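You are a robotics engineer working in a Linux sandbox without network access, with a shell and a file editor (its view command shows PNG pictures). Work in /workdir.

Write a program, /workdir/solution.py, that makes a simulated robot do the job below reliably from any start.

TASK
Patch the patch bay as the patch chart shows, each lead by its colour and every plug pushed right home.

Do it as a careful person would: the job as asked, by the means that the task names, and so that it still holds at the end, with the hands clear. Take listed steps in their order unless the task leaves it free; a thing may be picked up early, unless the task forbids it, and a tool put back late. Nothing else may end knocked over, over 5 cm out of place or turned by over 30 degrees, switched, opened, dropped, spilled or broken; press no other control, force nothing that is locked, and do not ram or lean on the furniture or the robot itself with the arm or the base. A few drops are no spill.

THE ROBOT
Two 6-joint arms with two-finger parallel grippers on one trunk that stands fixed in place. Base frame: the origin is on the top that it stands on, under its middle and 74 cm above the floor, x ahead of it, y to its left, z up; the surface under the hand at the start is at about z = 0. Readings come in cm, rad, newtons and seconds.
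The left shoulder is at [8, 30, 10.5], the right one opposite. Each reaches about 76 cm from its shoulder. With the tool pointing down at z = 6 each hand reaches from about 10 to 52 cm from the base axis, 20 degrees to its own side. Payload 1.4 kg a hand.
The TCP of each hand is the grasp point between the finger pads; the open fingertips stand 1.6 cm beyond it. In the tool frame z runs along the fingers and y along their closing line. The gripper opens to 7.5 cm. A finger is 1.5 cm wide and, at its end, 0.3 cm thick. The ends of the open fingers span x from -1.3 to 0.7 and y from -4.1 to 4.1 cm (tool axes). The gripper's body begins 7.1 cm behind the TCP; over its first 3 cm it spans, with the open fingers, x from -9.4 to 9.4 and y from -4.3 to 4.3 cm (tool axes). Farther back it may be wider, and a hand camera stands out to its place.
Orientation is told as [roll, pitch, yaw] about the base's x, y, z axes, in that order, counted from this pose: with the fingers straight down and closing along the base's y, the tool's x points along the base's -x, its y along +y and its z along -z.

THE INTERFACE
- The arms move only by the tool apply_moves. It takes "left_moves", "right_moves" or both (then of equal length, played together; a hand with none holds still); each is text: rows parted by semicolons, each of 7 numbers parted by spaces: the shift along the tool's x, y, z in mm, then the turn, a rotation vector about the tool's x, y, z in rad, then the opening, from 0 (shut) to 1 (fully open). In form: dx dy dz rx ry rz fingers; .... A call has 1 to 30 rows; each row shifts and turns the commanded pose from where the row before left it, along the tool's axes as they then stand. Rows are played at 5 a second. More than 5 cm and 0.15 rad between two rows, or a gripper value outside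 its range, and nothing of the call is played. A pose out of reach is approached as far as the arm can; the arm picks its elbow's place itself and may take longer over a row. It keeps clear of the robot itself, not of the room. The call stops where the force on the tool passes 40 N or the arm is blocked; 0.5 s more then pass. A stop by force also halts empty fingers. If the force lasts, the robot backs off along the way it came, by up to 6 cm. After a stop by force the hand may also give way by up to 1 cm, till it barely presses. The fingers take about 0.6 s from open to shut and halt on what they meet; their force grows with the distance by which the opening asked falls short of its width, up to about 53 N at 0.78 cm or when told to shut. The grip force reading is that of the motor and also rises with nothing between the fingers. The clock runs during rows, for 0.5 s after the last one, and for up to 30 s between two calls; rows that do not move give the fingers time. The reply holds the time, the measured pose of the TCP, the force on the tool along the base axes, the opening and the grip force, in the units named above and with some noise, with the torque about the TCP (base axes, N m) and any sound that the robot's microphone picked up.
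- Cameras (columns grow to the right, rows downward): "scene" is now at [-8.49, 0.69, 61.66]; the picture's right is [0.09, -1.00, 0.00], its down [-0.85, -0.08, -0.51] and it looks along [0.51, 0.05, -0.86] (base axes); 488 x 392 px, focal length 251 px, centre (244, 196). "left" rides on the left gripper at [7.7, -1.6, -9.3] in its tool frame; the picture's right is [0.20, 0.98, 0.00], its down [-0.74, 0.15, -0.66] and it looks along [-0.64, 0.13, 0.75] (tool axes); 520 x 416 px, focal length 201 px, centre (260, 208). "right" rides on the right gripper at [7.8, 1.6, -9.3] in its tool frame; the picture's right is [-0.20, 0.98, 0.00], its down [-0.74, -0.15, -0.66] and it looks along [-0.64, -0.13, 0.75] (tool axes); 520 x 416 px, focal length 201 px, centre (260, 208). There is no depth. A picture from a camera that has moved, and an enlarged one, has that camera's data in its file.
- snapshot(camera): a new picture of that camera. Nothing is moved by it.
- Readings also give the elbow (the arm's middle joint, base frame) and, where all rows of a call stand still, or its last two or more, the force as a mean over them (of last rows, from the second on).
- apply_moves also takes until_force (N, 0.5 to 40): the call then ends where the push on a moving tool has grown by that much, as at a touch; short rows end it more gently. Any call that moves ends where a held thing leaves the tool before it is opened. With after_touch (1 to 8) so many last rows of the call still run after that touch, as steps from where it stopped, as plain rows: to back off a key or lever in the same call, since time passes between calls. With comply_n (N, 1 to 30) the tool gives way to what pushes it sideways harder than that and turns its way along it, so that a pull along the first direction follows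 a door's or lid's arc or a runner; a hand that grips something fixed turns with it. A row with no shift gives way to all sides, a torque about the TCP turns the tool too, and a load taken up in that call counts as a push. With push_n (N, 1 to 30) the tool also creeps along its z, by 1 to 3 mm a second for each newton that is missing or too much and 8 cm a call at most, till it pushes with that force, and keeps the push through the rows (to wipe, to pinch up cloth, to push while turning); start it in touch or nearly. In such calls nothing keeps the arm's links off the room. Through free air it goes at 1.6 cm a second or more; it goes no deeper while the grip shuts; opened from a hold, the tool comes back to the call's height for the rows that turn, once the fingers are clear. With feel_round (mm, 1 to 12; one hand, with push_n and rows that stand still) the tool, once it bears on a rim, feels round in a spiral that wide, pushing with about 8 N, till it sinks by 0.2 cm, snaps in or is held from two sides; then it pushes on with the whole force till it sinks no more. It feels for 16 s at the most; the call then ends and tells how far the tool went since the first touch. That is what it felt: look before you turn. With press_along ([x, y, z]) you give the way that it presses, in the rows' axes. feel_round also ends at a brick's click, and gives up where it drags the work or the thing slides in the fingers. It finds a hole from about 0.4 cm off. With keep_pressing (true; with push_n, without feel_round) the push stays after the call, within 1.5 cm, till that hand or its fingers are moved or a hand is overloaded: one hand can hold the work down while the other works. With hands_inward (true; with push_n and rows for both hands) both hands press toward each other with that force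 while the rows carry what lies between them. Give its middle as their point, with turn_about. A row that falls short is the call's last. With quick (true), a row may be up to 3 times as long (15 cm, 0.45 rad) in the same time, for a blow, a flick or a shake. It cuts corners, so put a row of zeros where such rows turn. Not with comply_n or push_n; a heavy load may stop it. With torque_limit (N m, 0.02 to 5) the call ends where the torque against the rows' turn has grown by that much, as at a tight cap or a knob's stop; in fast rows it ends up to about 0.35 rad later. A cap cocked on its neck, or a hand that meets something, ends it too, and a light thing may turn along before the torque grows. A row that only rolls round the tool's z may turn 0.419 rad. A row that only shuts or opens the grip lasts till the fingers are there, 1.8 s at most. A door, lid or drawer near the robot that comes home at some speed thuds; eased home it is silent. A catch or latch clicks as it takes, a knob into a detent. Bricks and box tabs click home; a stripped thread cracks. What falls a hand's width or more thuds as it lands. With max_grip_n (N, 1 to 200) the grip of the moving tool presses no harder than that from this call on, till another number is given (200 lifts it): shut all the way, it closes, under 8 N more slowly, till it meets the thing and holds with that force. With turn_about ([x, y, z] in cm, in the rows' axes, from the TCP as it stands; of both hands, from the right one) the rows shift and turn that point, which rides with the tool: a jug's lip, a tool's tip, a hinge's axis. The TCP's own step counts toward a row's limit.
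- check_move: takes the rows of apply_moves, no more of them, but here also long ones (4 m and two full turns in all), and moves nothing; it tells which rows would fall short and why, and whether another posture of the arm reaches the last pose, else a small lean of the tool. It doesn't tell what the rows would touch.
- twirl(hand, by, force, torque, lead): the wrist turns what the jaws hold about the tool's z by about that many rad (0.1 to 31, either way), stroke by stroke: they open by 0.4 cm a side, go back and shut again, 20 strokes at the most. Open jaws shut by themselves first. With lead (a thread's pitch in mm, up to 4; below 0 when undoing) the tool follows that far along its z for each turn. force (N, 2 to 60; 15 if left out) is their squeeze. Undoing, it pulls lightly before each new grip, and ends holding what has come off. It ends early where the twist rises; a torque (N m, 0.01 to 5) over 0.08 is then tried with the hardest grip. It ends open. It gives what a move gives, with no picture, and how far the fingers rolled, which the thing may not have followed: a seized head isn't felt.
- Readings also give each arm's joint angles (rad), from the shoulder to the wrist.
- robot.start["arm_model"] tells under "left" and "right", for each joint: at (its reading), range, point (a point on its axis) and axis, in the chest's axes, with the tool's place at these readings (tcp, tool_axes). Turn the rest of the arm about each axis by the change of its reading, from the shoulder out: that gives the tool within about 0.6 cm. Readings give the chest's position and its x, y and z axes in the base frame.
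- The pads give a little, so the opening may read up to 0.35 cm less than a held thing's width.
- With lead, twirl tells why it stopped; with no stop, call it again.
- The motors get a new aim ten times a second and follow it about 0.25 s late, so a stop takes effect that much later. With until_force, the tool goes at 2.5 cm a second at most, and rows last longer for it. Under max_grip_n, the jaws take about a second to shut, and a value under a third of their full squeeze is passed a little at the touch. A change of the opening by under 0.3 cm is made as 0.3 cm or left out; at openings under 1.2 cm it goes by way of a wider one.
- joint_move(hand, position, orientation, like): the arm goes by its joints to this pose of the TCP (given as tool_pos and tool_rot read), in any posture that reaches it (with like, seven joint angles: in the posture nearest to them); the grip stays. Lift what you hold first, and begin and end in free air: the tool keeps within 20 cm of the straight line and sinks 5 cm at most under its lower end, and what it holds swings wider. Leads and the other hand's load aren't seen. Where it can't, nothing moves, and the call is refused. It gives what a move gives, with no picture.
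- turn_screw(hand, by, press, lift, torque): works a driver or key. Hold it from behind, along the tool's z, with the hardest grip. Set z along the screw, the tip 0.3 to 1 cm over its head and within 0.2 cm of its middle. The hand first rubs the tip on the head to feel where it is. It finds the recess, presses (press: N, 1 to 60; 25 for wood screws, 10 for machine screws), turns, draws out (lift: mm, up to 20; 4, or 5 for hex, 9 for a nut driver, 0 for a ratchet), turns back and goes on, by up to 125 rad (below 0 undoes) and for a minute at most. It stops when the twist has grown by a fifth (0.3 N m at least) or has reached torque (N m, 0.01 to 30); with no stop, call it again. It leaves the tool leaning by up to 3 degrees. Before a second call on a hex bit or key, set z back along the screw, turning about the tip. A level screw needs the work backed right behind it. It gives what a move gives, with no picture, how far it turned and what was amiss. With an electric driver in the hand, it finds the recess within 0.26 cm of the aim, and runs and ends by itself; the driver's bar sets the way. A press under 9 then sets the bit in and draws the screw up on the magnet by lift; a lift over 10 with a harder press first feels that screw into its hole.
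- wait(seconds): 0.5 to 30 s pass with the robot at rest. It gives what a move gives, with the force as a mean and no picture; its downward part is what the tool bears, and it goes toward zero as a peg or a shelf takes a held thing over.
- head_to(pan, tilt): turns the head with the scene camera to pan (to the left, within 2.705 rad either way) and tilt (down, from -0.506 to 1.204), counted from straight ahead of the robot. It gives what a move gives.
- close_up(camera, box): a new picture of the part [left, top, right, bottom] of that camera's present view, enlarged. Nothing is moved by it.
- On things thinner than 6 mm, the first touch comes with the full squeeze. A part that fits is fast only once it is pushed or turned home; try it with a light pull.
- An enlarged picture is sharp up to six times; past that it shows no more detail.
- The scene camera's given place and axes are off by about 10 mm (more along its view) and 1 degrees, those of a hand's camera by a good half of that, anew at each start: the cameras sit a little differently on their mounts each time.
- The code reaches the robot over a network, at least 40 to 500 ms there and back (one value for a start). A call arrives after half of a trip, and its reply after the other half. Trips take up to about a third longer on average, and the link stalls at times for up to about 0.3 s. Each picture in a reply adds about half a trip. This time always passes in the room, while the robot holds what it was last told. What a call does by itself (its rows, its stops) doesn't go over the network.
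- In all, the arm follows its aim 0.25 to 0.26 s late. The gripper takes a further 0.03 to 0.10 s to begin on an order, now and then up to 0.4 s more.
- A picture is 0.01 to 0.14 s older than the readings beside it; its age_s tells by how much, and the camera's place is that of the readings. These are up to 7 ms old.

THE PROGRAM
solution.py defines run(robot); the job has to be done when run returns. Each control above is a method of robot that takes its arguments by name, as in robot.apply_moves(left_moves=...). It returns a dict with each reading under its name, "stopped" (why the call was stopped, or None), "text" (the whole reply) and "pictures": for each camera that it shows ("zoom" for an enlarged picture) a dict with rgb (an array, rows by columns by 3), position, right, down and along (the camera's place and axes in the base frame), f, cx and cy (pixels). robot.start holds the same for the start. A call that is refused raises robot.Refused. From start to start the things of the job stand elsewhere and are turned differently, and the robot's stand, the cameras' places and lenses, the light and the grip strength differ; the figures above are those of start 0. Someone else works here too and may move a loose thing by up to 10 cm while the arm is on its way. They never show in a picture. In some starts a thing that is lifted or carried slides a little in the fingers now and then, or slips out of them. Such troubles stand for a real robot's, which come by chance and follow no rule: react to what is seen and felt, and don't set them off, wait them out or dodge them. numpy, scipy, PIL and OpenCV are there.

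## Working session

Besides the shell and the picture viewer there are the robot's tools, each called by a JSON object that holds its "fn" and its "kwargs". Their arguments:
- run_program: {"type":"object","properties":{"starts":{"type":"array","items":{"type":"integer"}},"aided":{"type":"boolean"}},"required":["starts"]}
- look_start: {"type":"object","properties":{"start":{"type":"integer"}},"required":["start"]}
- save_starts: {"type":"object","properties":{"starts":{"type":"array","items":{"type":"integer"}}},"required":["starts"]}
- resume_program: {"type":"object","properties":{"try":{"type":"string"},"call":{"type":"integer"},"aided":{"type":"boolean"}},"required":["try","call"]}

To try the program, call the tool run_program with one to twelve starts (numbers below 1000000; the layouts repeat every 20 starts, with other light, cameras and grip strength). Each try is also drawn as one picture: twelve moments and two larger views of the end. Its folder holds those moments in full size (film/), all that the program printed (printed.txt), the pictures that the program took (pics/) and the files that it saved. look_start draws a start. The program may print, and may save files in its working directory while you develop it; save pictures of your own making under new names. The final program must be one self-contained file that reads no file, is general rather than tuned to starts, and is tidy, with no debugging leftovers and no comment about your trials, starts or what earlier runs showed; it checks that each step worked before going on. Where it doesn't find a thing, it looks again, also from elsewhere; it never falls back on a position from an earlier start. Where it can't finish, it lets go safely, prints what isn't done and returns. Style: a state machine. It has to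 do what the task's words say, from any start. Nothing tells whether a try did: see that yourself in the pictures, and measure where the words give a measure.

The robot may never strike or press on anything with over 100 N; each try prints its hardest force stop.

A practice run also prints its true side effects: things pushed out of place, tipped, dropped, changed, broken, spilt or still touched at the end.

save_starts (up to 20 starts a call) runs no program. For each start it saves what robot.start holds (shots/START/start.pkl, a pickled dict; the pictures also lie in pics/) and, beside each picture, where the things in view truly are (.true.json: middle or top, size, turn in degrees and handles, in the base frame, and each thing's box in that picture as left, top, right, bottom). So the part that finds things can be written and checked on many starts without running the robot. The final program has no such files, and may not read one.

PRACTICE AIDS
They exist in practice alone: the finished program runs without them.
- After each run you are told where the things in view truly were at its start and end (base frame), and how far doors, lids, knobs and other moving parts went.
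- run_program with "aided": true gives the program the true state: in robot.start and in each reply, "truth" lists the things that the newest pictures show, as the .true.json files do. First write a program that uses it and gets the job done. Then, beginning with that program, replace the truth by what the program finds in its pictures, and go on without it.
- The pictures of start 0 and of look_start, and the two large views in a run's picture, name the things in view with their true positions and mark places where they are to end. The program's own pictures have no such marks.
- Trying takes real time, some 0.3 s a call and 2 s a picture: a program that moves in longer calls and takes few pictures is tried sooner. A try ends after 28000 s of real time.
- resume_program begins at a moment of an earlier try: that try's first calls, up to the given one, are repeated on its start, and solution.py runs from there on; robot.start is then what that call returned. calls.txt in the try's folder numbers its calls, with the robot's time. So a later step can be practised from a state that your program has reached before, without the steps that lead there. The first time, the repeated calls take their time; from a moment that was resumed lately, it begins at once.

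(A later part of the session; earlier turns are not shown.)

```bash
cd /workdir && md5sum solution.py final_047.py && wc -l src/*.py solution.py && cat src/k_job.py
```

```text
45e97ae90882c5d014aa503b60fc87ce  solution.py
45e97ae90882c5d014aa503b60fc87ce  final_047.py
    83 src/a_head.py
    98 src/b_view.py
   265 src/c_plug.py
   107 src/d_bay.py
    96 src/e_chart.py
   253 src/f_arm.py
   535 src/g_plan.py
   353 src/h_eyes.py
   794 src/k_job.py
    33 src/x_debug.py
  2538 solution.py
  5155 total
# ---------------------------------------------------------------- the job

OVER_ARCHES = 7.0                      # the height over the panel from which a tip comes down between the patched leads
LOOKOUTS = ((40, 25, -75), (20, 14, -10), (26, 30, 0))      # x, y and bearing from which the left hand looks round
PIN_WIDTH, BARREL_WIDTH = (0.3, 0.8), (1.0, 1.55)           # what the fingers read when they hold these
CABLE_WIDTH = 0.42                     # and the most that they read on a cable
TRIES = 26                             # setbacks that one lead may cost
STRIKES = 5                            # setbacks in a row before the hands lay their plugs down


class State(enum.Enum):
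    SET_UP = enum.auto()
    SURVEY = enum.auto()
    SEARCH = enum.auto()
    APPROACH = enum.auto()
    PICK = enum.auto()
    FREE = enum.auto()
    SHIFT = enum.auto()
    OFFER = enum.auto()
    TAKE = enum.auto()
    DRAW = enum.auto()
    STRETCH = enum.auto()
    AIM = enum.auto()
    ENTER = enum.auto()
    PRESS = enum.auto()
    REGRIP = enum.auto()
    PULL = enum.auto()
    RELEASE = enum.auto()
    REVISIT = enum.auto()
    RECOVER = enum.auto()
    DONE = enum.auto()


class Patcher:
    """The state machine. Each state is a method that returns the next one."""

    def __init__(self, robot):
        self.link = Link(robot)
        self.arms = {arm.side: arm for arm in (Arm(self.link, 'left'), Arm(self.link, 'right'))}
        self.giver, self.taker = self.arms.values()
        self.room = Room(self.arms)
        self.head = self.chart = self.print_ = None
        self.setbacks = Counter()      # by colour
        self.strikes = 0
        self.sides = {}                # the side from which a lead was last picked up, by colour
        self.catches = {}              # where a lead is caught under the bay, by colour
        self.fumbles = Counter()       # tries at the loose plug of a lead that is half patched, by colour
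        self.proud = {}                # jacks whose plug isn't known to be home, and how often it was revisited
        self.pinched = Counter()       # by jack, how often something has kept a plug from going home
        self.discord = np.zeros(3)     # how far the left hand finds a plug from where the right one reads it
        # The lead in hand: its colour, the plug to pick and how, where the rest of it lies and how it was laid out.
        self.colour = self.plug = self.by_pin = self.grasp = self.bias = self.end = self.laid = self.meeting = None
        # The plug being plugged in: its jack, the hand's bearing, and how deep it is in.
        self.jack = self.held = self.target = self.yaw = self.depth = self.regripped = None

    def run(self):
        state = State.SET_UP
        while state is not State.DONE:
            note('=====', state.name, self.colour, self.jack, self.link.readings['clock'])  #DBG
            try:
                state = getattr(self, state.name.lower())()
            except self.link.troubles as trouble:
                print(f'{state.name}: {trouble}')
                note('SETBACK', state.name, trouble)  #DBG
                self.setbacks[self.colour] += 1
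                self.strikes += getattr(trouble, 'strikes', 1)
                self.room.vary(self.setbacks[self.colour])
                state = State.RECOVER
        self.report()

    def report(self):
        if self.chart is None:
            print('Not done: the bay and its chart were not made out, so nothing is patched.')
            return
        left = [f'{colour} in {("back", "front")[row]} jack {column + 1}'
                for colour in self.chart for row, column in self.open_jacks(colour)]
        left += [f'the plug in {("back", "front")[row]} jack {column + 1} pushed home' for row, column in self.proud]
        print('Not done: ' + ', '.join(left) if left else 'All leads are patched.')

    # -- what is known

    def open_jacks(self, colour):
        return [jack for jack in enumerate(self.chart[colour]) if jack not in self.room.seated]

    def plugged_jack(self, colour):
        return next((jack for jack, other in self.room.seated.items() if other == colour), None)

    def tether(self, arm):
        """The rear of the present lead's other plug, if that is plugged in or in the other hand."""
        other, jack = self.arms[-arm.side], self.plugged_jack(self.colour)
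        if other.load is not None:
            return rear(placed(other.load, other.pose))
        return None if jack is None else self.room.mouth(jack) + 2 * BARREL_HALF * UP

    def leash(self, arm):
        """The point that holds the present lead, and how far from it the hand may lay its plug."""
        if self.colour in self.catches:
            return self.catches[self.colour], flat_distance(self.catches[self.colour], arm.pose.p) - 1
        return (arm.pose.p, np.inf) if self.tether(arm) is None else (self.tether(arm), TETHER - 4)

    def pickers(self, colour):
        """The sides that may pick a lead up: those whose other hand reaches its jacks well."""
        merits = {side: min(plugging_way(self.room, self.arms[-side], jack)[0] for jack in self.open_jacks(colour))
                  for side in self.arms}
        return [side for side in merits if merits[side] > max(merits.values()) - 2.5]

    def onward(self):
        """The state that follows from what the hands hold."""
        if self.taker.load is None:
            return State.SURVEY if self.giver.load is None else State.OFFER
        unheld = self.giver.load is None and self.plugged_jack(self.colour) is None
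        return State.DRAW if unheld and self.setbacks[self.colour] < TRIES - 6 else State.AIM

    def check_grip(self, arm, width):
        if not width[0] < arm.gap < width[1]:
            arm.load = None
            raise Setback(f"the {arm.hand} hand hasn't got the {self.colour} plug: its fingers are {arm.gap} cm apart")

    # -- moving about

    def is_parked(self, arm):
        return np.linalg.norm(arm.pose.p - parked(arm.side).p) < 3

    def travel(self, arm, goal, then=()):
        """Takes a hand to a pose by the best way that the robot allows."""
        first = steps(arm.pose, ready(arm.side), 3.0, 0.13) if self.is_parked(arm) else []
        way = route(self.room, arm, first[-1] if first else arm.pose, goal, allowed=lambda way: arm.reaches(first + way))
        arm.follow([*first, *way, *then])

    def carry(self, goal):
        """Takes the taker to a pose at the bay. The giver comes along if it holds the lead's other plug."""
        if self.giver.load is None:
            self.travel(self.taker, goal)
            return
        self.check_grip(self.giver, PIN_WIDTH)
        wait = waiting_pose(self.room, self.giver, [goal, self.target.pose(self.held.plug, self.yaw, -2.0)])
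        note('wait', wait.p, wait.R[:, 2])  #DBG
        self.link.follow(in_step({arm: route(self.room, arm, arm.pose, pose, alone=True)
                                  for arm, pose in ((self.giver, wait), (self.taker, goal))}))

    def park(self, arm):
        if not self.is_parked(arm):
            self.travel(arm, ready(arm.side), steps(ready(arm.side), parked(arm.side), 3.0, 0.13))

    def back_off(self, arm, shift):
        """A short straight move, as far as it doesn't take the arm's links into anything."""
        def space(pose):
            return self.room.space(Figure(arm.side, pose, arm.gap).body)

        least, way = min(space(arm.pose) - 0.2, 0.5), steps(arm.pose, eased(arm.side, shifted(arm.pose, shift)), 2.0, 0.12)
        arm.follow(list(itertools.takewhile(lambda pose: space(pose) > least, way)) or [arm.pose])

    def lay_down(self, arm):
        """Puts the hand's plug on the table where it can be picked up again."""
        lay = resting_pose(self.room, arm.side, arm.pose, arm.load, self.pickers(self.colour), *self.leash(arm))
        if lay is None:
            raise Setback('there is no free place for the plug')
        self.travel(arm, shifted(lay, 2.5 * UP))
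        arm.glide(lay, 1.0)
        arm.grip(BARREL_GAP)
        arm.load = None
        self.back_off(arm, 4 * UP)

    # -- finding out what to do next

    def set_up(self):
        """Clears the view, then reads the bay and the chart."""
        for arm in self.arms.values():
            self.park(arm)
            for lean in (-0.3, -0.3, None):
                if calibrate(arm) or lean is None:
                    break
                arm.glide(Pose(arm.pose.p, arm.pose.R @ turn([0, -lean, 0])))
        self.head = Head(self.link, HEAD_TILT - 0.08 * self.setbacks[None])
        panel, view = self.head.find_bay(blank_print(), JACK_PATCHES)
        self.print_ = top_view(view, view.grey, panel, PRINT_HALF, PRINT_SCALE)[0]
        self.room.bay = self.head.set_level(panel)
        self.room.edges = [table_edge(self.head.lens, side) for side in (1, -1)]
        self.chart, self.room.board = self.head.read_chart()
        print('Chart (back jack, front jack):', {colour: (a + 1, b + 1) for colour, (a, b) in self.chart.items()})
        note('edges', self.room.edges, 'board', self.room.board.p, self.room.board.R[:, 0])  #DBG
        return State.SURVEY

    def survey(self):
        """Checks the bay, finds the loose plugs and chooses the next one."""
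        self.colour, self.strikes = None, 0
        for arm in self.arms.values():
            self.park(arm)
        self.check_bay()
        wanted = [colour for colour in self.chart if self.open_jacks(colour) and self.setbacks[colour] < TRIES]
        for self.jack, visits in self.proud.items():
            if visits < (1 if wanted else 4):
                self.colour = self.room.seated[self.jack]
                self.set_giver(-max(self.arms, key=lambda side: plugging_way(self.room, self.arms[side], self.jack)[0]))
                return State.REVISIT
        if not wanted:
            return State.DONE
        self.room.vary(0)
        self.find_loose()
        self.find_catches()
        begun = [colour for colour in wanted if self.plugged_jack(colour) is not None]
        if self.choose(begun or wanted):
            return State.APPROACH
        self.colour = min(begun or wanted, key=lambda colour: self.setbacks[colour])
        if not begun:
            return State.SEARCH
        # The loose plug is out of reach or sight: its lead is unplugged to draw it into the open.
        self.jack, self.fumbles[self.colour] = self.plugged_jack(self.colour), 0
        self.proud.pop(self.jack, None)
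        self.set_giver(self.sides[self.colour])
        self.setbacks[self.colour] += 1
        return State.REVISIT

    def set_giver(self, side):
        self.giver, self.taker = self.arms[side], self.arms[-side]

    def check_bay(self):
        """Finds the bay again, and takes a jack that shows empty off the list of those done."""
        panel, view = self.head.find_bay(self.print_, JACK_PATCHES + LABEL_PATCHES, self.room.bay)
        self.room.bay = level_pose(panel)
        mark(view, 'bay', panel=panel, whole=True)  #DBG
        for jack in list(self.room.seated):
            patch = (*JACKS[jack][:2], 1.0, 1.0)
            worths = match_patches(view, self.print_, [patch], panel, 0.25)[2]
            if worths.max(initial=0) > 0.85:
                print(f'The {self.room.seated.pop(jack)} plug has come out of its jack.')
                note('NOTE came out', jack)  #DBG
                self.proud.pop(jack, None)

    def find_loose(self):
        """Lists the plugs that the head sees lying about."""
        views = [self.head.look(np.array([[x, y * side, 0] for x in (8, 50) for y in (-4, 50)])) for side in (1, -1)]
        self.room.loose = []
        for colour in filter(self.open_jacks, self.chart):
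            # A gleam on a dark gripper can look like a white plug.
            plugs = best_apart([plug for view in views for plug in lying_plugs(view, self.room, colour)
                                if colour != 'white' or sample(view.grey, view.project(plug.centre)) > -0.58])
            self.room.loose += [(colour, plug) for plug in plugs if self.may_be(colour, plug)][:len(self.open_jacks(colour))]
        for view in views: mark(view, 'survey', [p for _, p in self.room.loose], whole=True)  #DBG
        note('loose', [(c[0], p.centre.round(1).tolist(), round(bearing(p.axis)), round(p.score, 2)) for c, p in self.room.loose])  #DBG

    def may_be(self, colour, plug):
        """Whether a plug that seems to lie there can be the loose one of its lead."""
        if colour == self.colour and self.taker.load is not None:
            return flat_distance(plug.centre, self.taker.pose.p) < CABLE
        jack = self.plugged_jack(colour)
        return jack is None or flat_distance(plug.centre, self.room.mouth(jack)) < CABLE

    def find_catches(self):
        """Notes which of the leads that lie as they were found run under the bay."""
        for colour in set(self.chart) - set(self.sides):
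            found = [self.room.catch(plug) for other, plug in self.room.loose if other == colour]
            place, length = max(found, key=lambda catch: catch[1], default=(None, 0))
            self.catches.pop(colour, None)
            if length > 0:
                self.catches[colour] = place
        note('catches', self.catches)  #DBG

    def choose(self, wanted):
        """Settles on a loose plug and a hand for it: caught leads first, then near ones."""
        choices = []
        for colour in wanted:
            caught, begun, pickers = colour in self.catches, self.plugged_jack(colour) is not None, self.pickers(colour)
            plugs = [plug for other, plug in self.room.loose if other == colour and self.fumbles[colour] < 2]
            self.room.vary(self.setbacks[colour])
            for k, (plug, by_pin) in enumerate(itertools.product(plugs, {begun, not caught})):
                grasp = best_grasp(self.room, plug, pickers if by_pin else self.arms, by_pin)
                if grasp is None:
                    continue
                end = next((other.centre for other in plugs if other is not plug), plug.centre)
                cost = grasp.cost + 0.7 * self.setbacks[colour] + 12 * max(0.6 - plug.score, 0) + 4 * self.room.whims[-1 - k]
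                if caught:
                    cost += 0.3 * flat_distance(plug.centre, self.catches[colour]) - 12
                else:
                    # The lead's bend turns with the plug, and its other end should not come round toward the bay.
                    swings_back = grasp.side * (end - plug.centre) @ np.cross(plug.axis, UP) > 0
                    cost += 5 * (not by_pin) + 2 * swings_back - 3 * (colour in self.sides) + 0.08 * abs(plug.centre + end)[1]
< truncated lines 293-518 >
...self.colour]
        way = drawing_way(self.room, arm, others, last) or drawing_way(self.room, arm, others, None)
        if not way:
            return State.AIM
        (hang, low, end), laid = way
        likely = placed(last or Plug(SPAN * heading(0), heading(0), 0.0), laid)._replace(score=0.0)
        note('draw', hang.p, round(bearing(hang.R[:, 2])), end.p, round(bearing(-end.R[:, 0])), end.R[:, 2], 'likely', likely.centre, last is not None)  #DBG
        hoist = [arm.pose, *route(self.room, arm, arm.pose, hang)]
        hoist = [pose for a, b in zip(hoist, hoist[1:]) for pose in steps(a, b, 1.6, 0.12)]
        # It goes up in stages, so that a lead that is hooked somewhere is noticed before it drags the bay.
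        for first in range(0, len(hoist), 8):
            arm.follow(hoist[first:first + 8])
        arm.follow([hang] * 10)
        arm.follow(sweep(arm.side, hang, low, 1.5) + sweep(arm.side, low, end, 1.5))
        self.check_grip(arm, BARREL_WIDTH)
        self.end, self.by_pin, self.laid = end.p, True, laid
        if self.find_drawn(likely) or self.plug is likely:
            arm.follow(sweep(arm.side, arm.pose, leaning_pose(self.room, arm, laid.R[:, 0]), 1.5))
            if self.find_drawn(likely):
                return State.STRETCH
        return State.APPROACH

    def find_drawn(self, likely):
        """Finds the loose plug of the lead that is laid out. Tells whether the taker is too near for it to be picked."""
        self.find_loose()
        self.plug = max([plug for colour, plug in self.room.loose if colour == self.colour], default=likely,
                        key=lambda plug: plug.score - 0.02 * min(flat_distance(plug.centre, likely.centre), 8))
        note('drawn', self.plug.centre - likely.centre, round(bearing(self.plug.axis) - bearing(likely.axis)), within(self.plug, self.laid).centre)  #DBG
        return (flat_distance(self.plug.centre, self.laid.p) < CRAMPED
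                and best_grasp(self.room, self.plug, [self.giver.side], True, 1.5) is None)

    def stretch(self):
        """Pulls the bend out of a lead that keeps its loose plug too near the taker."""
        arm, away = self.giver, self.laid.R[:, 0]
        grasp = clamping_way(self.room, arm.side, self.plug, away)
        far, back = stretching_way(self.room, grasp, self.plug, away)
        note('stretch', grasp.gap, grasp.pose.p, grasp.pose.R[:, 2], far.p, back.p, far.R[:, 2], 'clear', self.room.clearance(arm.side, grasp.pose, grasp.gap))  #DBG
        arm.opening = grasp.gap / STROKE
        self.travel(arm, backed_off(grasp.pose))
        mark(arm.look().placed(arm.pose), 'clamp', [self.plug], whole=True)  #DBG
        # Such a lead tends to stand its plug on the tip, which is then nearer to the taker than it seems from above.
        for inward in (1.5, 3.5):
            above = shifted(grasp.pose, UP - inward * heading(bearing(grasp.pose.R[:, 0])))
            arm.follow(steps(arm.pose, above, 1.0, 0.06) + steps(above, shifted(above, -1.2 * UP), 0.4, 0.06), free=False)
            arm.grip(0)
            if arm.gap > PIN_WIDTH[0]:
                break
            arm.grip(grasp.gap)
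        else:
            raise Setback(f'the {arm.hand} hand misses the loose {self.colour} plug')
        arm.follow([above, *steps(above, far, 1.0, 0.06), *[far] * 15], free=False)
        mark(self.head.look(np.array([[10, -20, 0], [30, 20, 0]])), 'stretched', whole=True)  #DBG
        arm.glide(back, 0.8, free=False)
        arm.grip(LOOKING_GAP)
        left = placed(within(self.plug, grasp.pose), back)
        self.back_off(arm, 6 * UP + 4 * away)
        self.check_grip(self.taker, BARREL_WIDTH)
        if self.find_drawn(Plug(left.centre - 0.3 * UP, left.axis, 0.0)):
            raise Setback(f'the {self.colour} lead springs back', 0)
        return State.APPROACH

    # -- plugging in

    def find_jack(self):
        """Finds the panel from a little way off, then takes the hand high over the jack."""
        held, target, arm = self.held, self.target, self.taker
        for back in (7, 10, 4, 13):
            self.yaw = plugging_way(self.room, arm, self.jack, held.plug)[1]
            if leeway(joints_for(arm.side, target.pose(held.plug, self.yaw, -PIN_LENGTH))) < 0:
                raise Setback(f"the {arm.hand} hand doesn't reach the jack", STRIKES)
            aside = -back * heading(self.yaw) @ target.panel.R.T
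            self.carry(eased(arm.side, target.pose(held.plug, self.yaw, OVER_ARCHES, aside)))
            if arm.load is not None:
                held.measure()
                arm.load = held.plug
            expected = target.mouth
            if not target.search():
                continue
            self.room.bay = level_pose(target.panel)
            if flat_distance(target.mouth, expected) < 4:
                self.carry(eased(arm.side, target.pose(held.plug, self.yaw, OVER_ARCHES)))
                return
        raise Setback("the hand's camera doesn't find the panel")

    def aim(self):
        """Brings the plug's tip square over a jack: first the one on the taker's side, which twists the lead less."""
        self.jack = max(self.open_jacks(self.colour), key=lambda jack: self.taker.side * JACKS[jack][1])
        self.target = Target(self.taker, self.room, self.print_, self.jack)
        self.find_jack()
        self.held.measure()
        if not self.held.views:
            raise Setback(f"the {self.colour} plug isn't to be seen in the fingers")
        return State.ENTER

    def come_down(self, aside=0.0):
        """Lowers the tip to just over the jack, or a place beside it, setting it right on the way.

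        It comes straight down: a cable that the pin pushed along would end up under the barrel's rim.
        """
        held, target, arm = self.held, self.target, self.taker

        def lower(*heights):
            poses = [arm.pose] + [eased(arm.side, target.pose(held.plug, self.yaw, height, aside)) for height in heights]
            arm.follow([pose for a, b in zip(poses, poses[1:]) for pose in steps(a, b, 0.9, 0.05)])

        for _ in range(6):
            if not target.look(held):
                self.find_jack()
                continue
            off = target.offset(held.tip) - aside
            if off[2] > 4.5 or not held.views:
                lower(max(off[2] - 0.6, 2.2), 2.2)
                held.measure()
            elif np.linalg.norm(off[:2]) < 0.22 + 0.2 * np.linalg.norm(aside) and off[2] < 1.1:
                return
            else:
                lower(1.4, 1.0, 0.7)

    def brush(self, quarter):
        """Draws the pin across the jack, between its neighbours, to push any cable off it."""
        side = 2.5 * heading(bearing(self.target.panel.R[:, 0]) + 90 * quarter - 45)
        self.come_down(side)
        way = [(0.3, 1), *((0.15, share) for share in np.linspace(1, -1, 10)), (0.6, -0.8), (0.7, -0.4), (0.7, -0.1), (0.7, 0)]
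        self.taker.follow([self.target.pose(self.held.plug, self.yaw, height, share * side) for height, share in way], free=False)

    def enter(self):
        """Sets the tip into the jack's mouth. After a miss it aims the other way."""
        held, target, arm = self.held, self.target, self.taker
        self.link.snapped, self.regripped, aside = False, False, np.zeros(3)
        for attempt in range(6):
            if attempt in (2, 5) or attempt == 0 and self.pinched[self.jack]:
                self.brush(self.pinched[self.jack] + attempt)
            self.come_down()
            arm.follow([target.pose(held.plug, self.yaw, height, aside) for height in (0.45, 0.3, 0, -0.3, -0.7, -1.1)], free=False)
            target.look(held)
            self.depth = target.depth(held.plug)
            if self.depth > 0.5 and np.linalg.norm(target.offset(held.root)[:2]) < 0.8:
                self.room.seated[self.jack], self.proud[self.jack], arm.load = self.colour, 0, None
                return State.PRESS
            aside = (aside - 0.6 * target.offset(held.tip)) * [1, 1, 0] + 0.04 * attempt * heading(137 * attempt)
            aside *= 0.33 / max(np.linalg.norm(aside), 0.33)
            self.back_off(arm, 2.5 * UP)
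            held.measure()
        raise Setback(f"the {self.colour} plug doesn't find its jack", 3)

    def press(self):
        """Rocks the plug about the jack's mouth under a growing push till it is heard to snap home."""
        held, arm, tip, least = self.held, self.taker, self.held.tip, self.depth - 0.5
        # The arm bends under the push, so the panel seems to be elsewhere for that long.
        target = copy.copy(self.target)
        # The hardest pushes could squash a cable under the barrel, so they are left for a plug that has stalled often.
        for push in PUSHES[:max(self.pinched[self.jack], 1) + 2]:
            upright = target.pose(held.plug, self.yaw, -min(self.depth + 1.2, PIN_LENGTH + 0.2))
            rocks = [np.radians(4) * heading(45 * k) for k in range(9)]
            path = [Pose(target.mouth + turn(w) @ (upright.p - target.mouth), turn(w) @ upright.R)
                    for w in (np.zeros(3), *rocks, np.zeros(3))]
            arm.follow(path, free=False, push=-push * UP)
            target.look(held, creeping=True)
            # The hand has sunk as far as the plug, but for what the plug may have slid in the fingers.
            least = max(least, -target.offset(tip)[2] - 0.9)
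            self.depth = max(target.depth(held.plug), least)
            note('press', push, 'snap' * self.link.snapped, round(least, 2), round(self.depth, 2))  #DBG
            if self.link.snapped:
                return State.RELEASE
            if push > PUSHES[0] and self.depth < 1.4:
                return State.PULL
            if arm.gap < BARREL_WIDTH[0] or (held.tip - tip) @ held.plug.axis < -0.7:
                break
        return State.PULL if self.regripped else State.REGRIP

    def regrip(self):
        """Lets go of a plug that has stalled in its jack, which also frees a cable that the fingers held down."""
        self.taker.relax()
        self.taker.grip(LETTING_GAP)
        return self.grip_standing(np.clip(self.depth, 0.8, 2.8))

    def grip_standing(self, depth):
        """Takes hold of the plug that stands about so deep in the jack. Gives the next state."""
        held, target, arm = self.held, self.target, self.taker
        self.regripped = True
        for miss in range(3):
            if miss:
                arm.grip(LOOKING_GAP)
            target.look()
            arm.settle(target.pose(HELD, self.yaw, 0.2 - depth - 0.3 * miss))
            arm.grip(0)
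            if BARREL_WIDTH[0] < arm.gap < BARREL_WIDTH[1]:
                break
        if arm.gap < PIN_WIDTH[1]:
            self.unseat()
        self.check_grip(arm, BARREL_WIDTH)
        target.look()
        held.plug, held.views = target.standing(depth), []
        target.look(held, creeping=True)
        self.depth = np.clip(target.depth(held.plug), depth - 0.8, PIN_LENGTH)
        held.plug = target.standing(self.depth)
        return State.PRESS if self.jack in self.proud else State.PULL

    def unseat(self):
        del self.room.seated[self.jack]
        self.proud.pop(self.jack, None)

    def pull(self):
        """Draws the plug out of its jack: it doesn't go home, or its lead has to be laid anew."""
        held, target, arm = self.held, self.target, self.taker
        stuck = self.jack in self.proud
        self.proud.setdefault(self.jack, 0)
        arm.relax()
        for height in (3.0, 6.0):
            arm.glide(eased(arm.side, target.pose(held.plug, self.yaw, height)), 0.7, free=False)
            arm.relax()
            self.check_grip(arm, BARREL_WIDTH)
            if target.offset(held.tip)[2] > 0.3:
                break
        else:
            raise Setback(f"the {self.colour} plug doesn't come out")
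        self.unseat()
        arm.load = held.plug
        if stuck:
            self.pinched[self.jack] += 1
            raise Setback(f"the {self.colour} plug doesn't go home")
        return State.DRAW

    def release(self):
        """Lets go of the plug that is home."""
        arm = self.taker
        del self.proud[self.jack]
        self.strikes = 0
        arm.relax()
        arm.grip(LETTING_GAP)
        self.target.look(self.held, True); note('released', round(self.target.depth(self.held.plug), 2))  #DBG
        self.back_off(arm, arm.pose.R @ [0, 0, -3.0] + 4 * UP)
        return self.onward()

    def revisit(self):
        """Comes down with open fingers round a plug that stands in its jack."""
        arm = self.taker
        arm.opening, self.link.snapped = LOOKING_GAP / STROKE, False
        if self.jack in self.proud:
            self.proud[self.jack] += 1
        self.held, self.target = Held(arm, self.colour, HELD), Target(arm, self.room, self.print_, self.jack)
        self.find_jack()
        for height in (1.5, -1.0):
            if not self.target.look():
                raise Setback("the hand's camera has lost the panel")
            arm.glide(self.target.pose(HELD, self.yaw, height), 0.8)
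        return self.grip_standing(2.8)

    # -- after a setback

    def recover(self):
        """Goes on with the plugs that are still held. After too many setbacks they are laid on the table."""
        go_on = self.strikes < STRIKES and self.setbacks[self.colour] < TRIES
        widths = {self.giver: PIN_WIDTH, self.taker: BARREL_WIDTH}
        for arm in sorted(widths, key=lambda arm: arm.load is not None):
            self.attempt(arm.relax)
            if arm.load is not None and arm.gap > PIN_WIDTH[0]:
                if self.room.from_bay(placed(arm.load, arm.pose).centre) < TIP + 1:
                    self.attempt(self.back_off, arm, 4.5 * UP)
                if go_on and widths[arm][0] < arm.gap < widths[arm][1]:
                    continue
                self.attempt(self.lay_down, arm)
            arm.load = None
            self.retire(arm)
        if self.setbacks[None] >= STRIKES:
            return State.DONE
        return State.SET_UP if self.chart is None else self.onward()

    def retire(self, arm):
        """Opens a hand and parks it, in whatever way works."""
        if self.is_parked(arm):
            return
        self.attempt(arm.grip, LETTING_GAP)
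        outward = heading(bearing(arm.pose.p - SHOULDER * [1, arm.side, 1]))
        if not self.attempt(self.back_off, arm, arm.pose.R @ [0.5, 0, -5.0]):
            self.attempt(self.back_off, arm, 5 * outward + 2 * UP)
        if not self.attempt(self.park, arm):
            self.attempt(arm.swing_to, parked(arm.side))

    def attempt(self, action, *arguments):
        """Tells whether an action worked."""
        try:
            action(*arguments)
        except self.link.troubles as trouble:
            print(f'RECOVER: {trouble}')
            note('NOTE recover', action.__name__, str(trouble)[:50])  #DBG
            return False
        return True


def run(robot):
    Patcher(robot).run()
```

```bash
cd /workdir && sed -n 290,520p src/k_job.py
```

```text
                self.travel(arm, eased(arm.side, Pose(np.array([x, y * arm.side, 15.0]), tool_axes(yaw * arm.side, 0))))
                view = arm.look().placed(arm.pose)
                self.room.loose = [(colour, plug) for colour, plug in self.room.loose if colour != self.colour]
                self.room.loose += [(self.colour, plug) for plug in lying_plugs(view, self.room, self.colour)[:2]]
                mark(view, 'search', [p for _, p in self.room.loose])  #DBG
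                if self.choose([self.colour]):
                    self.park(self.taker)
                    return State.APPROACH
            self.park(arm)
        raise Setback(f'no {self.colour} plug is in view and within reach')

    # -- picking up

    def plan_grasp(self):
        """The grasp in the hand's own readings, which are off from the room by `bias`."""
        plug = self.plug._replace(centre=self.plug.centre - self.bias)
        for self.by_pin in (True, False) if self.by_pin and self.tether(self.giver) is None else (self.by_pin,):
            self.grasp = best_grasp(self.room, plug, [self.giver.side], self.by_pin, 0.0)
            if self.grasp is not None:
                note('grasp', self.by_pin, round(self.grasp.cost, 1), self.giver.hand, self.grasp.pose.p, self.grasp.pose.R[:, 2], self.grasp.gap, 'bias', self.bias)  #DBG
                return shifted(self.grasp.pose, self.bias)
        raise Setback(f'the {self.colour} plug lies where the {self.giver.hand} hand cannot take it')

    def adopt_plug(self, seen):
        """Takes the hand's sight of the chosen plug for the last one; a small difference is put down to the readings."""
        bias = (self.bias + seen.centre - self.plug.centre) * [1, 1, 0]
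        self.bias = bias if np.linalg.norm(bias) < 2.2 else np.zeros(3)
        self.room.loose = [(colour, plug) for colour, plug in self.room.loose if plug is not self.plug]
        self.plug = seen

    def approach(self):
        """Brings the hand over the plug, and follows the plug if it has been moved."""
        arm = self.giver
        arm.opening, self.bias = LOOKING_GAP / STROKE, np.zeros(3)
        for _ in range(3):
            pose = self.plan_grasp()
            hovers = [eased(arm.side, shifted(pose, pose.R @ [x, 0, z])) for x, z in ((-3.5, -7), (0, -7), (2, -7), (0, -11))]
            self.travel(arm, max(hovers, key=lambda hover: min(self.room.clearance(arm.side, hover, LOOKING_GAP), 1.5)))
            view, expected = arm.look().placed(arm.pose), self.plug
            found = [plug for plug in lying_plugs(view, self.room, self.colour, expected.centre, 13) if self.may_be(self.colour, plug)]
            mark(view, 'hover', found, whole=True, colour=self.colour, guess=expected)  #DBG
            note('hover', [((p.centre - expected.centre).round(1).tolist(), round(bearing(p.axis)), round(p.score, 2)) for p in found])  #DBG
            if not any(flat_distance(plug.centre, expected.centre) < 3 for plug in found):
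                found += filter(None, [sight_lying(arm, self.colour, expected)])
            if not found:
                break
            seen = max(found, key=lambda plug: plug.score - 0.1 * min(flat_distance(plug.centre, expected.centre), 4))
            stayed = flat_distance(seen.centre, expected.centre) < 3 and abs(seen.axis @ expected.axis) > 0.85
            self.adopt_plug(seen._replace(axis=np.sign(seen.axis @ expected.axis) * seen.axis) if stayed else seen)
            if stayed:
                return State.PICK
        raise Setback(f"the {self.colour} plug isn't where it was seen")

    def line_up(self):
        """Holds the hand just over the plug till a close look agrees with where it is; gives the grasp."""
        arm, pose = self.giver, self.plan_grasp()
        for _ in range(3):
            above = shifted(pose, -2.5 * pose.R[:, 2])
            if self.room.clearance(arm.side, shifted(above, -self.bias), LOOKING_GAP) < 0:
                arm.opening = self.grasp.gap / STROKE
            if np.linalg.norm(rotvec(arm.pose.R.T @ pose.R)) > 0.6:
                self.travel(arm, eased(arm.side, shifted(above, 2 * UP)))
            arm.glide(above, 2.0)
            seen = sight_lying(arm, self.colour, self.plug)
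            if seen is None:
                raise Setback(f"the {self.colour} plug isn't under the hand")
            self.adopt_plug(seen)
            pose = self.plan_grasp()
            if np.linalg.norm(pose.p - 2.5 * pose.R[:, 2] - arm.pose.p) < 1.8 and np.linalg.norm(rotvec(arm.pose.R.T @ pose.R)) < 0.3:
                break
        return pose

    def pinch(self, pose, inward):
        """Comes down to a grasp and shuts the fingers, `inward` cm farther from the plug's tip."""
        arm, ahead = self.giver, heading(bearing(self.plug.axis))
        arm.opening, goal = self.grasp.gap / STROKE, shifted(pose, -inward * ahead)
        near = shifted(goal, 1.8 * (UP if self.by_pin else -pose.R[:, 2]))
        arm.follow(steps(arm.pose, near, 0.6, 0.06) + steps(near, shifted(goal, -0.3 * UP), 0.6, 0.06), free=False)
        if not self.by_pin:
            arm.relax()
        arm.grip(0)
        for _ in range(2):
            if self.by_pin and PIN_WIDTH[1] <= arm.gap < BARREL_WIDTH[1]:
                # The fingers' slanted edges have met the barrel.
                arm.grip(self.grasp.gap)
                goal = shifted(goal, 0.55 * ahead)
                arm.follow([shifted(goal, 0.6 * UP), shifted(goal, 0.6 * UP), goal, shifted(goal, -0.3 * UP)], free=False)
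                arm.grip(0)

    def pick(self):
        """Takes the plug by its pin, or by its barrel if it first has to be freed or laid elsewhere."""
        arm = self.giver
        for miss in range(2):
            if miss:
                arm.grip(LOOKING_GAP)
            pose = self.line_up()
            self.pinch(pose, self.by_pin * (0.5 * miss + 0.4 * (self.plug.axis[2] < -0.15)))
            if arm.gap > CABLE_WIDTH:
                break
        width = (CABLE_WIDTH, PIN_WIDTH[1]) if self.by_pin else BARREL_WIDTH
        self.check_grip(arm, width)
        arm.load, self.sides[self.colour] = within(self.plug, pose), arm.side
        self.back_off(arm, 2.2 * UP - 0.5 * pose.R[:, 2])
        self.check_grip(arm, width)
        if self.by_pin:
            self.strikes = 0
            return self.onward()
        return State.FREE if self.colour in self.catches else State.SHIFT

    def free(self):
        """Draws the lead out from under the bay. It is free once it follows the hand without holding it back."""
        arm = self.giver
        path = way_out(self.room, arm.side, arm.pose, arm.load, self.catches[self.colour])
        arm.follow(path, free=False)
        held_back = np.linalg.norm(arm.pose.p - path[-1].p)
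        note('free', self.catches[self.colour], path[0].p, path[-1].p, held_back)  #DBG
        arm.relax()
        self.check_grip(arm, BARREL_WIDTH)
        if held_back < 2 and np.linalg.norm(arm.pose.p - self.catches[self.colour]) > CABLE - 5:
            del self.catches[self.colour]
        return State.SHIFT

    def shift(self):
        """Lays the giver's plug where its pin can be taken."""
        self.lay_down(self.giver)
        self.setbacks[self.colour] += 0.5
        return State.SURVEY

    # -- handing over

    def offer(self):
        """Trails the lead to the front, from under any other, and stands its plug up between the hands."""
        arm, tether = self.giver, self.tether(self.giver)
        self.check_grip(arm, PIN_WIDTH)
        if not self.is_parked(self.taker):
            self.travel(self.taker, ready(self.taker.side))
        end = self.end if tether is None else tether
        way = meeting(self.room, arm.side, arm.load, end, tether is not None, -arm.side * self.discord)
        note('meeting', way.give.p, way.yaws[0])  #DBG
        x, y, z = arm.pose.p
        front = eased(arm.side, Pose(np.array([min(x, way.give.p[0]), np.clip(y, -20, 20), z]), arm.pose.R))
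        with contextlib.suppress(Snag):
            if (tether is None and flat_distance(front.p, arm.pose.p) > 3 and leeway(joints_for(arm.side, front)) > 0.04
                    and self.room.clearance(arm.side, front, arm.gap, arm.load) > 1):
                self.travel(arm, front)
            self.travel(arm, way.give)
        self.check_grip(arm, PIN_WIDTH)
        if np.linalg.norm(arm.pose.p - way.give.p) > 2 and tether is None:
            self.catches[self.colour] = self.room.catch(self.plug)[0]
            return State.SHIFT
        self.meeting, self.end = way, way.give.p
        return State.TAKE

    def close_in(self, yaw, gap):
        """Shuts the taker's fingers round the offered barrel. Gives the plug in its axes, or None after backing off."""
        taker, offered = self.taker, placed(self.giver.load, self.giver.pose)
        plug = offered._replace(centre=offered.centre + taker.side * self.discord)
        goal = planned = barrel_hold(plug, yaw)
        taker.opening = 1.0
        self.travel(taker, stand_off(planned, 5))
        for look, distance in enumerate((2.2, 0, 0, 0, 0)):
            plug = sight_offered(taker, self.colour, plug._replace(axis=unit(plug.axis + offered.axis)), 1.0 if look else 2.8)
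            if plug is None:
                break
            if look < 2:
                self.discord += 0.6 * (taker.side * (plug.centre - offered.centre) - self.discord)
            taker.opening = gap / STROKE
            seen = within(plug, taker.pose)
            note('offer', *seen[:2])  #DBG
            if np.all(np.abs(seen.centre - HOLD) < np.array([0.35, 0.3, 0.3]) + 0.1 * max(look - 2, 0)):
                taker.grip(0)
                if BARREL_WIDTH[0] < taker.gap < BARREL_WIDTH[1]:
                    return seen._replace(centre=seen.centre * [1, 0, 1], axis=unit(seen.axis * [1, 0, 1]))
                note('NOTE gap', taker.gap)  #DBG
                taker.grip(gap)
                break
            if look > 2 and np.linalg.norm(taker.pose.p - goal.p) > 0.9:
                note('NOTE stalled')  #DBG
                break
            x, _, z = within(plug, planned).axis
            hold = barrel_hold(plug, yaw, np.clip(np.degrees(np.arctan2(x, z)), HOLD_ANGLE - 5, HOLD_ANGLE + 6))
            goal = stand_off(hold, distance)
            taker.glide(goal, 1.0)
        taker.glide(stand_off(planned, 5), 1.5)
        return None

    def take(self):
        """The taker takes the plug by its barrel, and the giver makes room."""
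        giver, taker = self.giver, self.taker
        # Wide fingers pass a cable that leans aside, but take in one that hangs down again, and may meet the giver's.
        wide = LOOKING_GAP if self.plugged_jack(self.colour) is None else WIDE_GAP
        for yaw, gap in zip(self.meeting.yaws, (wide, BARREL_GAP, LOOKING_GAP)):
            self.check_grip(giver, PIN_WIDTH)
            seen = self.close_in(yaw, gap)
            if seen is not None:
                break
        else:
            raise Setback(f"the {taker.hand} hand doesn't get round the {self.colour} plug", 2)
        giver.grip(LETTING_GAP)
        giver.load, taker.load, self.laid, self.strikes = None, seen, None, 0
        self.held = Held(taker, self.colour, seen)
        giver.glide(backed_off(giver.pose), 2.0)
        self.park(giver)
        self.held.measure()
        return self.onward()

    def draw(self):
        """Lifts the lead till it hangs free and lays it out straight, so that the giver can pick its second plug."""
        arm = self.taker
        self.check_grip(arm, BARREL_WIDTH)
        if self.room.from_bay(arm.pose.p * [1, 1, 0] + UP) < 2:
            self.back_off(arm, UP * max(HANG_Z - 8 - arm.pose.p[2], 1))
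        last = within(self.plug, self.laid) if self.laid and self.plug.score > 0.55 else None
        others = [plug for colour, plug in self.room.loose if colour != self.colour]
        way = drawing_way(self.room, arm, others, last) or drawing_way(self.room, arm, others, None)
        if not way:
            return State.AIM
        (hang, low, end), laid = way
        likely = placed(last or Plug(SPAN * heading(0), heading(0), 0.0), laid)._replace(score=0.0)
        note('draw', hang.p, round(bearing(hang.R[:, 2])), end.p, round(bearing(-end.R[:, 0])), end.R[:, 2], 'likely', likely.centre, last is not None)  #DBG
        hoist = [arm.pose, *route(self.room, arm, arm.pose, hang)]
        hoist = [pose for a, b in zip(hoist, hoist[1:]) for pose in steps(a, b, 1.6, 0.12)]
        # It goes up in stages, so that a lead that is hooked somewhere is noticed before it drags the bay.
        for first in range(0, len(hoist), 8):
            arm.follow(hoist[first:first + 8])
        arm.follow([hang] * 10)
        arm.follow(sweep(arm.side, hang, low, 1.5) + sweep(arm.side, low, end, 1.5))
        self.check_grip(arm, BARREL_WIDTH)
        self.end, self.by_pin, self.laid = end.p, True, laid
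        if self.find_drawn(likely) or self.plug is likely:
            arm.follow(sweep(arm.side, arm.pose, leaning_pose(self.room, arm, laid.R[:, 0]), 1.5))
```

```bash
cd /workdir && sed -n 1,120p src/h_eyes.py; grep -n "def meeting" -A48 src/g_plan.py; cat v/t75.py; cat v/harness1.py
```

```text
# ---------------------------------------------------------------- looking

HEAD_TILT = 0.95
DOTS_Z, BOARD_LEAN = 13.5, 0.45                     # the height of the chart's lower dots, and its board's lean in rad
ALL_ROUND = heading(np.arange(0, 360, 7.5))
HELD_AXES = heading(np.arange(10, 60, 7))[:, [1, 2, 0]]    # how a plug can lie between the pads
FINGER_TIP = np.array([0.45, 0.12, FINGER_END])     # the corner that the camera sees, beyond half the gap


def level_pose(pose):
    return Pose(np.array([*pose.p[:2], PANEL_Z]), about_z(bearing(pose.R[:, 0])))


def fan(axis, about, degrees):
    return turn(np.radians(degrees)[:, None] * about) @ axis


class Head:
    """The scene camera, set level by the bay's panel."""

    def __init__(self, link, tilt):
        self.link = link
        link.robot.head_to(pan=0.0, tilt=tilt)
        picture = link.picture('scene')
        self.tone = white_balance(picture)
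        self.lens = View(picture, self.tone)
        self.shift, self.rotation = np.zeros(3), np.eye(3)

    def look(self, points=None, margin=0, pixels=None):
        if points is not None:
            pixels = self.lens.project(points)
        box = None if pixels is None else zoom_box(self.lens, pixels, margin)
        return View(self.link.picture('scene', box), self.tone).move(self.shift, self.rotation)

    def look_at_bay(self, bay):
        corners = np.array([[x, y, 0] for x in (-9, 9) for y in (-16, 16)])
        return self.look(bay.p + corners @ bay.R.T)

    def find_bay(self, print_, patches, last=None):
        """The panel's pose and the view that shows it."""
        for anew in (last is None, True):
            if anew:
                poses = [Pose(np.array([32, 0, PANEL_Z]), about_z(a)) for a in range(-45, 46, 3)]
                last = search_panel(self.look(), print_, poses, 16)[0]
            view = self.look_at_bay(last)
            poses = [Pose(last.p, about_z(a) @ last.R) for a in (-3, 0, 3)]
            panel, worth = locate_panel(view, print_, poses, 6, (2, 0.03), patches)
            note('scene bay', panel.p, round(bearing(panel.R[:, 0]), 1), round(worth, 1))  #DBG
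            if worth > 6:
                return panel, view
        raise Setback("the bay isn't in view")

    def set_level(self, panel):
        self.rotation = turn_onto(panel.R[:, 2], UP)
        middle = self.lens.eye + self.rotation @ (panel.p - self.lens.eye)
        self.shift = UP * (PANEL_Z - middle[2])
        self.lens.move(self.shift, self.rotation)
        return level_pose(Pose(middle, self.rotation @ panel.R))

    def read_chart(self):
        """The chart, and the pose of its board, which leans back."""
        middle = chart_middle(self.lens)
        for half in (70, 95, 55):
            view = self.look(pixels=[middle + [15, 0]], margin=np.array([half, 1]))
            found = read_chart(view)
            if found:
                dots = view.on_plane(found[1][1], DOTS_Z * UP)
                return found[0], Pose(dots.mean(axis=0), about_z(bearing(dots[0] - dots[-1]) - 90) @ turn([0, BOARD_LEAN, 0]))
        raise Setback("the chart can't be read")


def lying_plugs(view, room, colour, near=None, reach=np.inf):
    """Plugs of a colour that lie on the table, in a view."""
    def hidden(points):
        """Whether the line of sight to these points passes through a hand that holds a plug, a plugged-in plug or the bay."""
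        behind, sights = np.zeros(len(points), bool), unit(points - view.eye)
        for side, arm in room.arms.items():
            if arm.load is not None:
                for ball in np.vstack([room.figure(side).body, plug_balls(placed(arm.load, arm.pose))[3:] + [0, 0, 0, 1.2]]):
                    behind |= np.linalg.norm(np.cross(sights, ball[:3] - view.eye), axis=1) < 0.9 * ball[3]
        for z in (*np.arange(1.0, 11.1), PANEL_Z):
            on_way = points + (view.eye - points) * ((z - points[:, 2:]) / (view.eye[2] - points[:, 2:]))
            behind |= (z <= PANEL_Z) & (room.from_bay(on_way * [1, 1, 0] + UP) < -0.6)
            for jack, plugged in room.seated.items():
                if plugged == colour and z > PANEL_Z:
                    behind |= np.linalg.norm((on_way - room.mouth(jack))[:, :2], axis=1) < 1.4
        return behind

    def allowed(points):
        fits = (room.from_bay(points) > -0.05) & (points[:, 0] > 4) & (points[:, 0] < 54)
        return fits & (np.linalg.norm((points - middle)[:, :2], axis=1) < reach) & ~hidden(points)

    middle = np.array([*(room.bay.p if near is None else near)[:2], BARREL_RADIUS])
    return best_apart(find_plugs(view, colour, middle, UP, ALL_ROUND, allowed))


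def best_apart(plugs):
    """The plugs by their score, without those that repeat a better one."""
    kept = []
    for plug in sorted(plugs, key=lambda plug: -plug.score):
        if all(flat_distance(plug.centre, other.centre) > 1.3 for other in kept):
            kept.append(plug)
    return kept


def calibrate(arm):
    """Finds where the hand's camera really sits, by where it shows the fingertips at two openings."""
    views, tips = [], []
    for gap in (STROKE, 2.5):
        arm.grip(gap)
        views.append(arm.look([FINGER_TIP * [1, 0, 1]], 5.0))
        tips.append([FINGER_TIP * [1, y, 1] + [0, y * arm.gap / 2, 0] for y in (-1, 1)])
    down = unit(views[0].project(FINGER_TIP - [0.5, 0, 1]) - views[0].project(FINGER_TIP))
    seen = [(view, tip, pixel) for view, other, pair in zip(views, views[::-1], tips)
            for tip, pixel in zip(pair, finger_tips(view, other, down))]
    mark(views[1], 'fingers', points=[p for _, _, p in seen])  #DBG
    if len(seen) < 4:
        return False
    fit = least_squares(lambda x: np.concatenate([view.project(tip - x) - pixel for view, tip, pixel in seen]),
                        np.zeros(3), loss='soft_l1')
367:def meeting(room, side, held, end, tethered, discord):
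368-    """Where a hand that holds a pin offers the plug, and along which bearings the other hand tries to take it.
369-
370-    The cable, whose other plug is at `end`, should neither be slack enough to loop round nor lean toward the taker.
371-    By the taker's readings the plug will be off by `discord`.
372-    """
373-    lean = np.degrees(np.arctan2(held.axis[2], held.axis[0]))
374-    places = itertools.product(range(14, 31, 2), range(-15, 16, 3), (12, 13.5, 15, 17, 19), (0, -12, 12), (85, 70, 55))
375-    ways = []
376-    for whim, (x, y, z, swing, across) in zip(room.whims, places):
377-        place, yaw = np.array([x, y, z], float), swing + across * side
378-        distance, from_bay = flat_distance(place, end), room.from_bay(place * [1, 1, 0])
379-        cost = (0.3 * z + 0.06 * abs(x - 21) + 0.04 * abs(swing) + 0.02 * (85 - across) + whim
380-                + 1.8 * max(0.42 - heading(yaw) @ heading(bearing(end - place)), 0))
381-        if tethered:
382-            cost += 0.5 * max(distance - TETHER + 3, 0) + 0.1 * max(TETHER - 6 - distance, 0) + 0.02 * abs(y) + 0.12 * max(4 - from_bay, 0)
383-        else:
384-            cost += 0.15 * max(SPAN - distance, 0) + 0.03 * abs(y - 6 * side) + 0.2 * max(9 - from_bay, 0)
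385-        ways.append((cost, place, swing, yaw + side * np.array([0, 15, 30 if across < 80 else -15])))
386-    for _, place, swing, yaws in sorted(ways, key=lambda way: way[0]):
387-        give = Pose(place, tool_axes(swing - 90 * side, 75 - lean))
388-        hold = shifted(barrel_hold(placed(held, give), yaws[0]), discord)
389-        poses = [(side, give), (side, backed_off(give)), (-side, hold), (-side, stand_off(hold, 5))]
390-        if all(leeway(joints_for(s, pose)) > 0.15 and room.clearance(s, pose, LOOKING_GAP, alone=True) > 1.8 for s, pose in poses):
391-            return Meeting(give, yaws)
392-    raise Setback('there is no room to hand the plug over')
393-
394-
395-def laying_stops(room, arm, spot, away, pickers):
396-    """Poses in which a hand hangs its lead `away` from a spot, has let it down, and has dragged it there; and their cost."""
397-    def fits(pose, least=1.8):
398-        return leeway(joints_for(arm.side, pose)) > 0.05 * least and room.clearance(arm.side, pose, 1.3, arm.load) > least
399-
400-    def poses(place, yaws, pitches):
401-        turns = (tool_axes(-arm.side * yaw, pitch) for pitch in pitches for yaw in yaws)
402-        return filter(fits, (Pose(place - axes @ HOLD, axes) for axes in turns))
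403-
404-    def cost(end):
405-        """A cable that leans toward its loose plug lets that lie flat; but the other hand needs room there."""
406-        figure = Figure(arm.side, end, 1.3, arm.load)
407-        return placed(arm.load, end).axis @ away + 0.4 * max(2.5 - min(figure.apart(picker) for picker in pickers), 0)
408-
409-    for hang in itertools.islice(poses(spot * [1, 1, 0] + DRAG * away + HANG_Z * UP, (70, 85, 55), (50, 60)), 1):
410-        lows = list(poses(spot + 0.45 * DRAG * away, (30, 55, 80), (15, 30)))
411-        for end in sorted(poses(spot, (15, 40, 65, 90), (0, 15, 30, 45)), key=cost)[:2] if lows else ():
412-            low = min(lows, key=lambda pose: sum(np.sum(rotvec(pose.R.T @ other.R) ** 2) for other in (hang, end)))
413-            if all(fits(pose, 0.8) for a, b in ((hang, low), (low, end)) for pose in sweep(arm.side, a, b)[::-2]):
414-                return cost(end), (hang, low, end)
415-    return np.inf, None
import sys, os, time
sys.path.insert(0,'/workdir'); os.chdir('/tmp')
import solution as S, numpy as np
class A:
    def __init__(s,side): s.side=side; s.pose=S.parked(side); s.gap=2.5; s.load=None
for side in (1,-1):
  for bay in ((31.7,0.3,-17),(25,8,15)):
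    room=S.Room({1:A(1),-1:A(-1)}); room.bay=S.Pose(np.array([bay[0],bay[1],5.8]),S.about_z(bay[2]))
    room.edges=[(60,0),(-60,0)]; room.board=S.Pose(np.array([57,0,13.5]),S.turn([0,0.45,0]))
    room.vary(0)
    out=[]
    for lean in (-40,-30,-20,-12,0,12,25):
        ax=np.array([np.cos(np.radians(lean)),0,np.sin(np.radians(lean))])
        held=S.Plug(np.array([0,0,0.9])-S.PIN_GRIP*ax,ax,1.0)
        for disc in (np.zeros(3),np.array([0,0,-3.]),np.array([0,3.,0])):
            t=time.time()
            try: m=S.meeting(room,side,held,np.array([30,0,9.]),True,disc); out.append(f'{lean}:{m.give.p.round(0)}')
            except S.Setback: out.append(f'{lean}:NO({time.time()-t:.0f}s)')
    print(side,bay,out)


_CASES = [((33.38, .41, 14.6), ['green']), ((37.94, -.06, 11.5), ['green']), ((31.7, .39, -16.4), ['blue']),
          ((29.21, 1.8, -1.3), ['white']), ((28.92, -2.44, -1.4), ['yellow']), ((37.46, -2.9, -6.6), ['green'])]
_set_up, _recover = Patcher.set_up, Patcher.recover
def _only(self):
    state = _set_up(self)
    here = np.array([*self.room.bay.p[:2], bearing(self.room.bay.R[:, 0])])
    d, colours = min((np.abs(here - c).max(), col) for c, col in _CASES)
    colours = colours if d < 0.15 else ['red']
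    self.chart = {c: self.chart[c] for c in colours}
    return state
def _short(self):
    state = _recover(self)
    return State.DONE if self.link.readings['clock'] > 480 else state
Patcher.set_up, Patcher.recover = _only, _short
```

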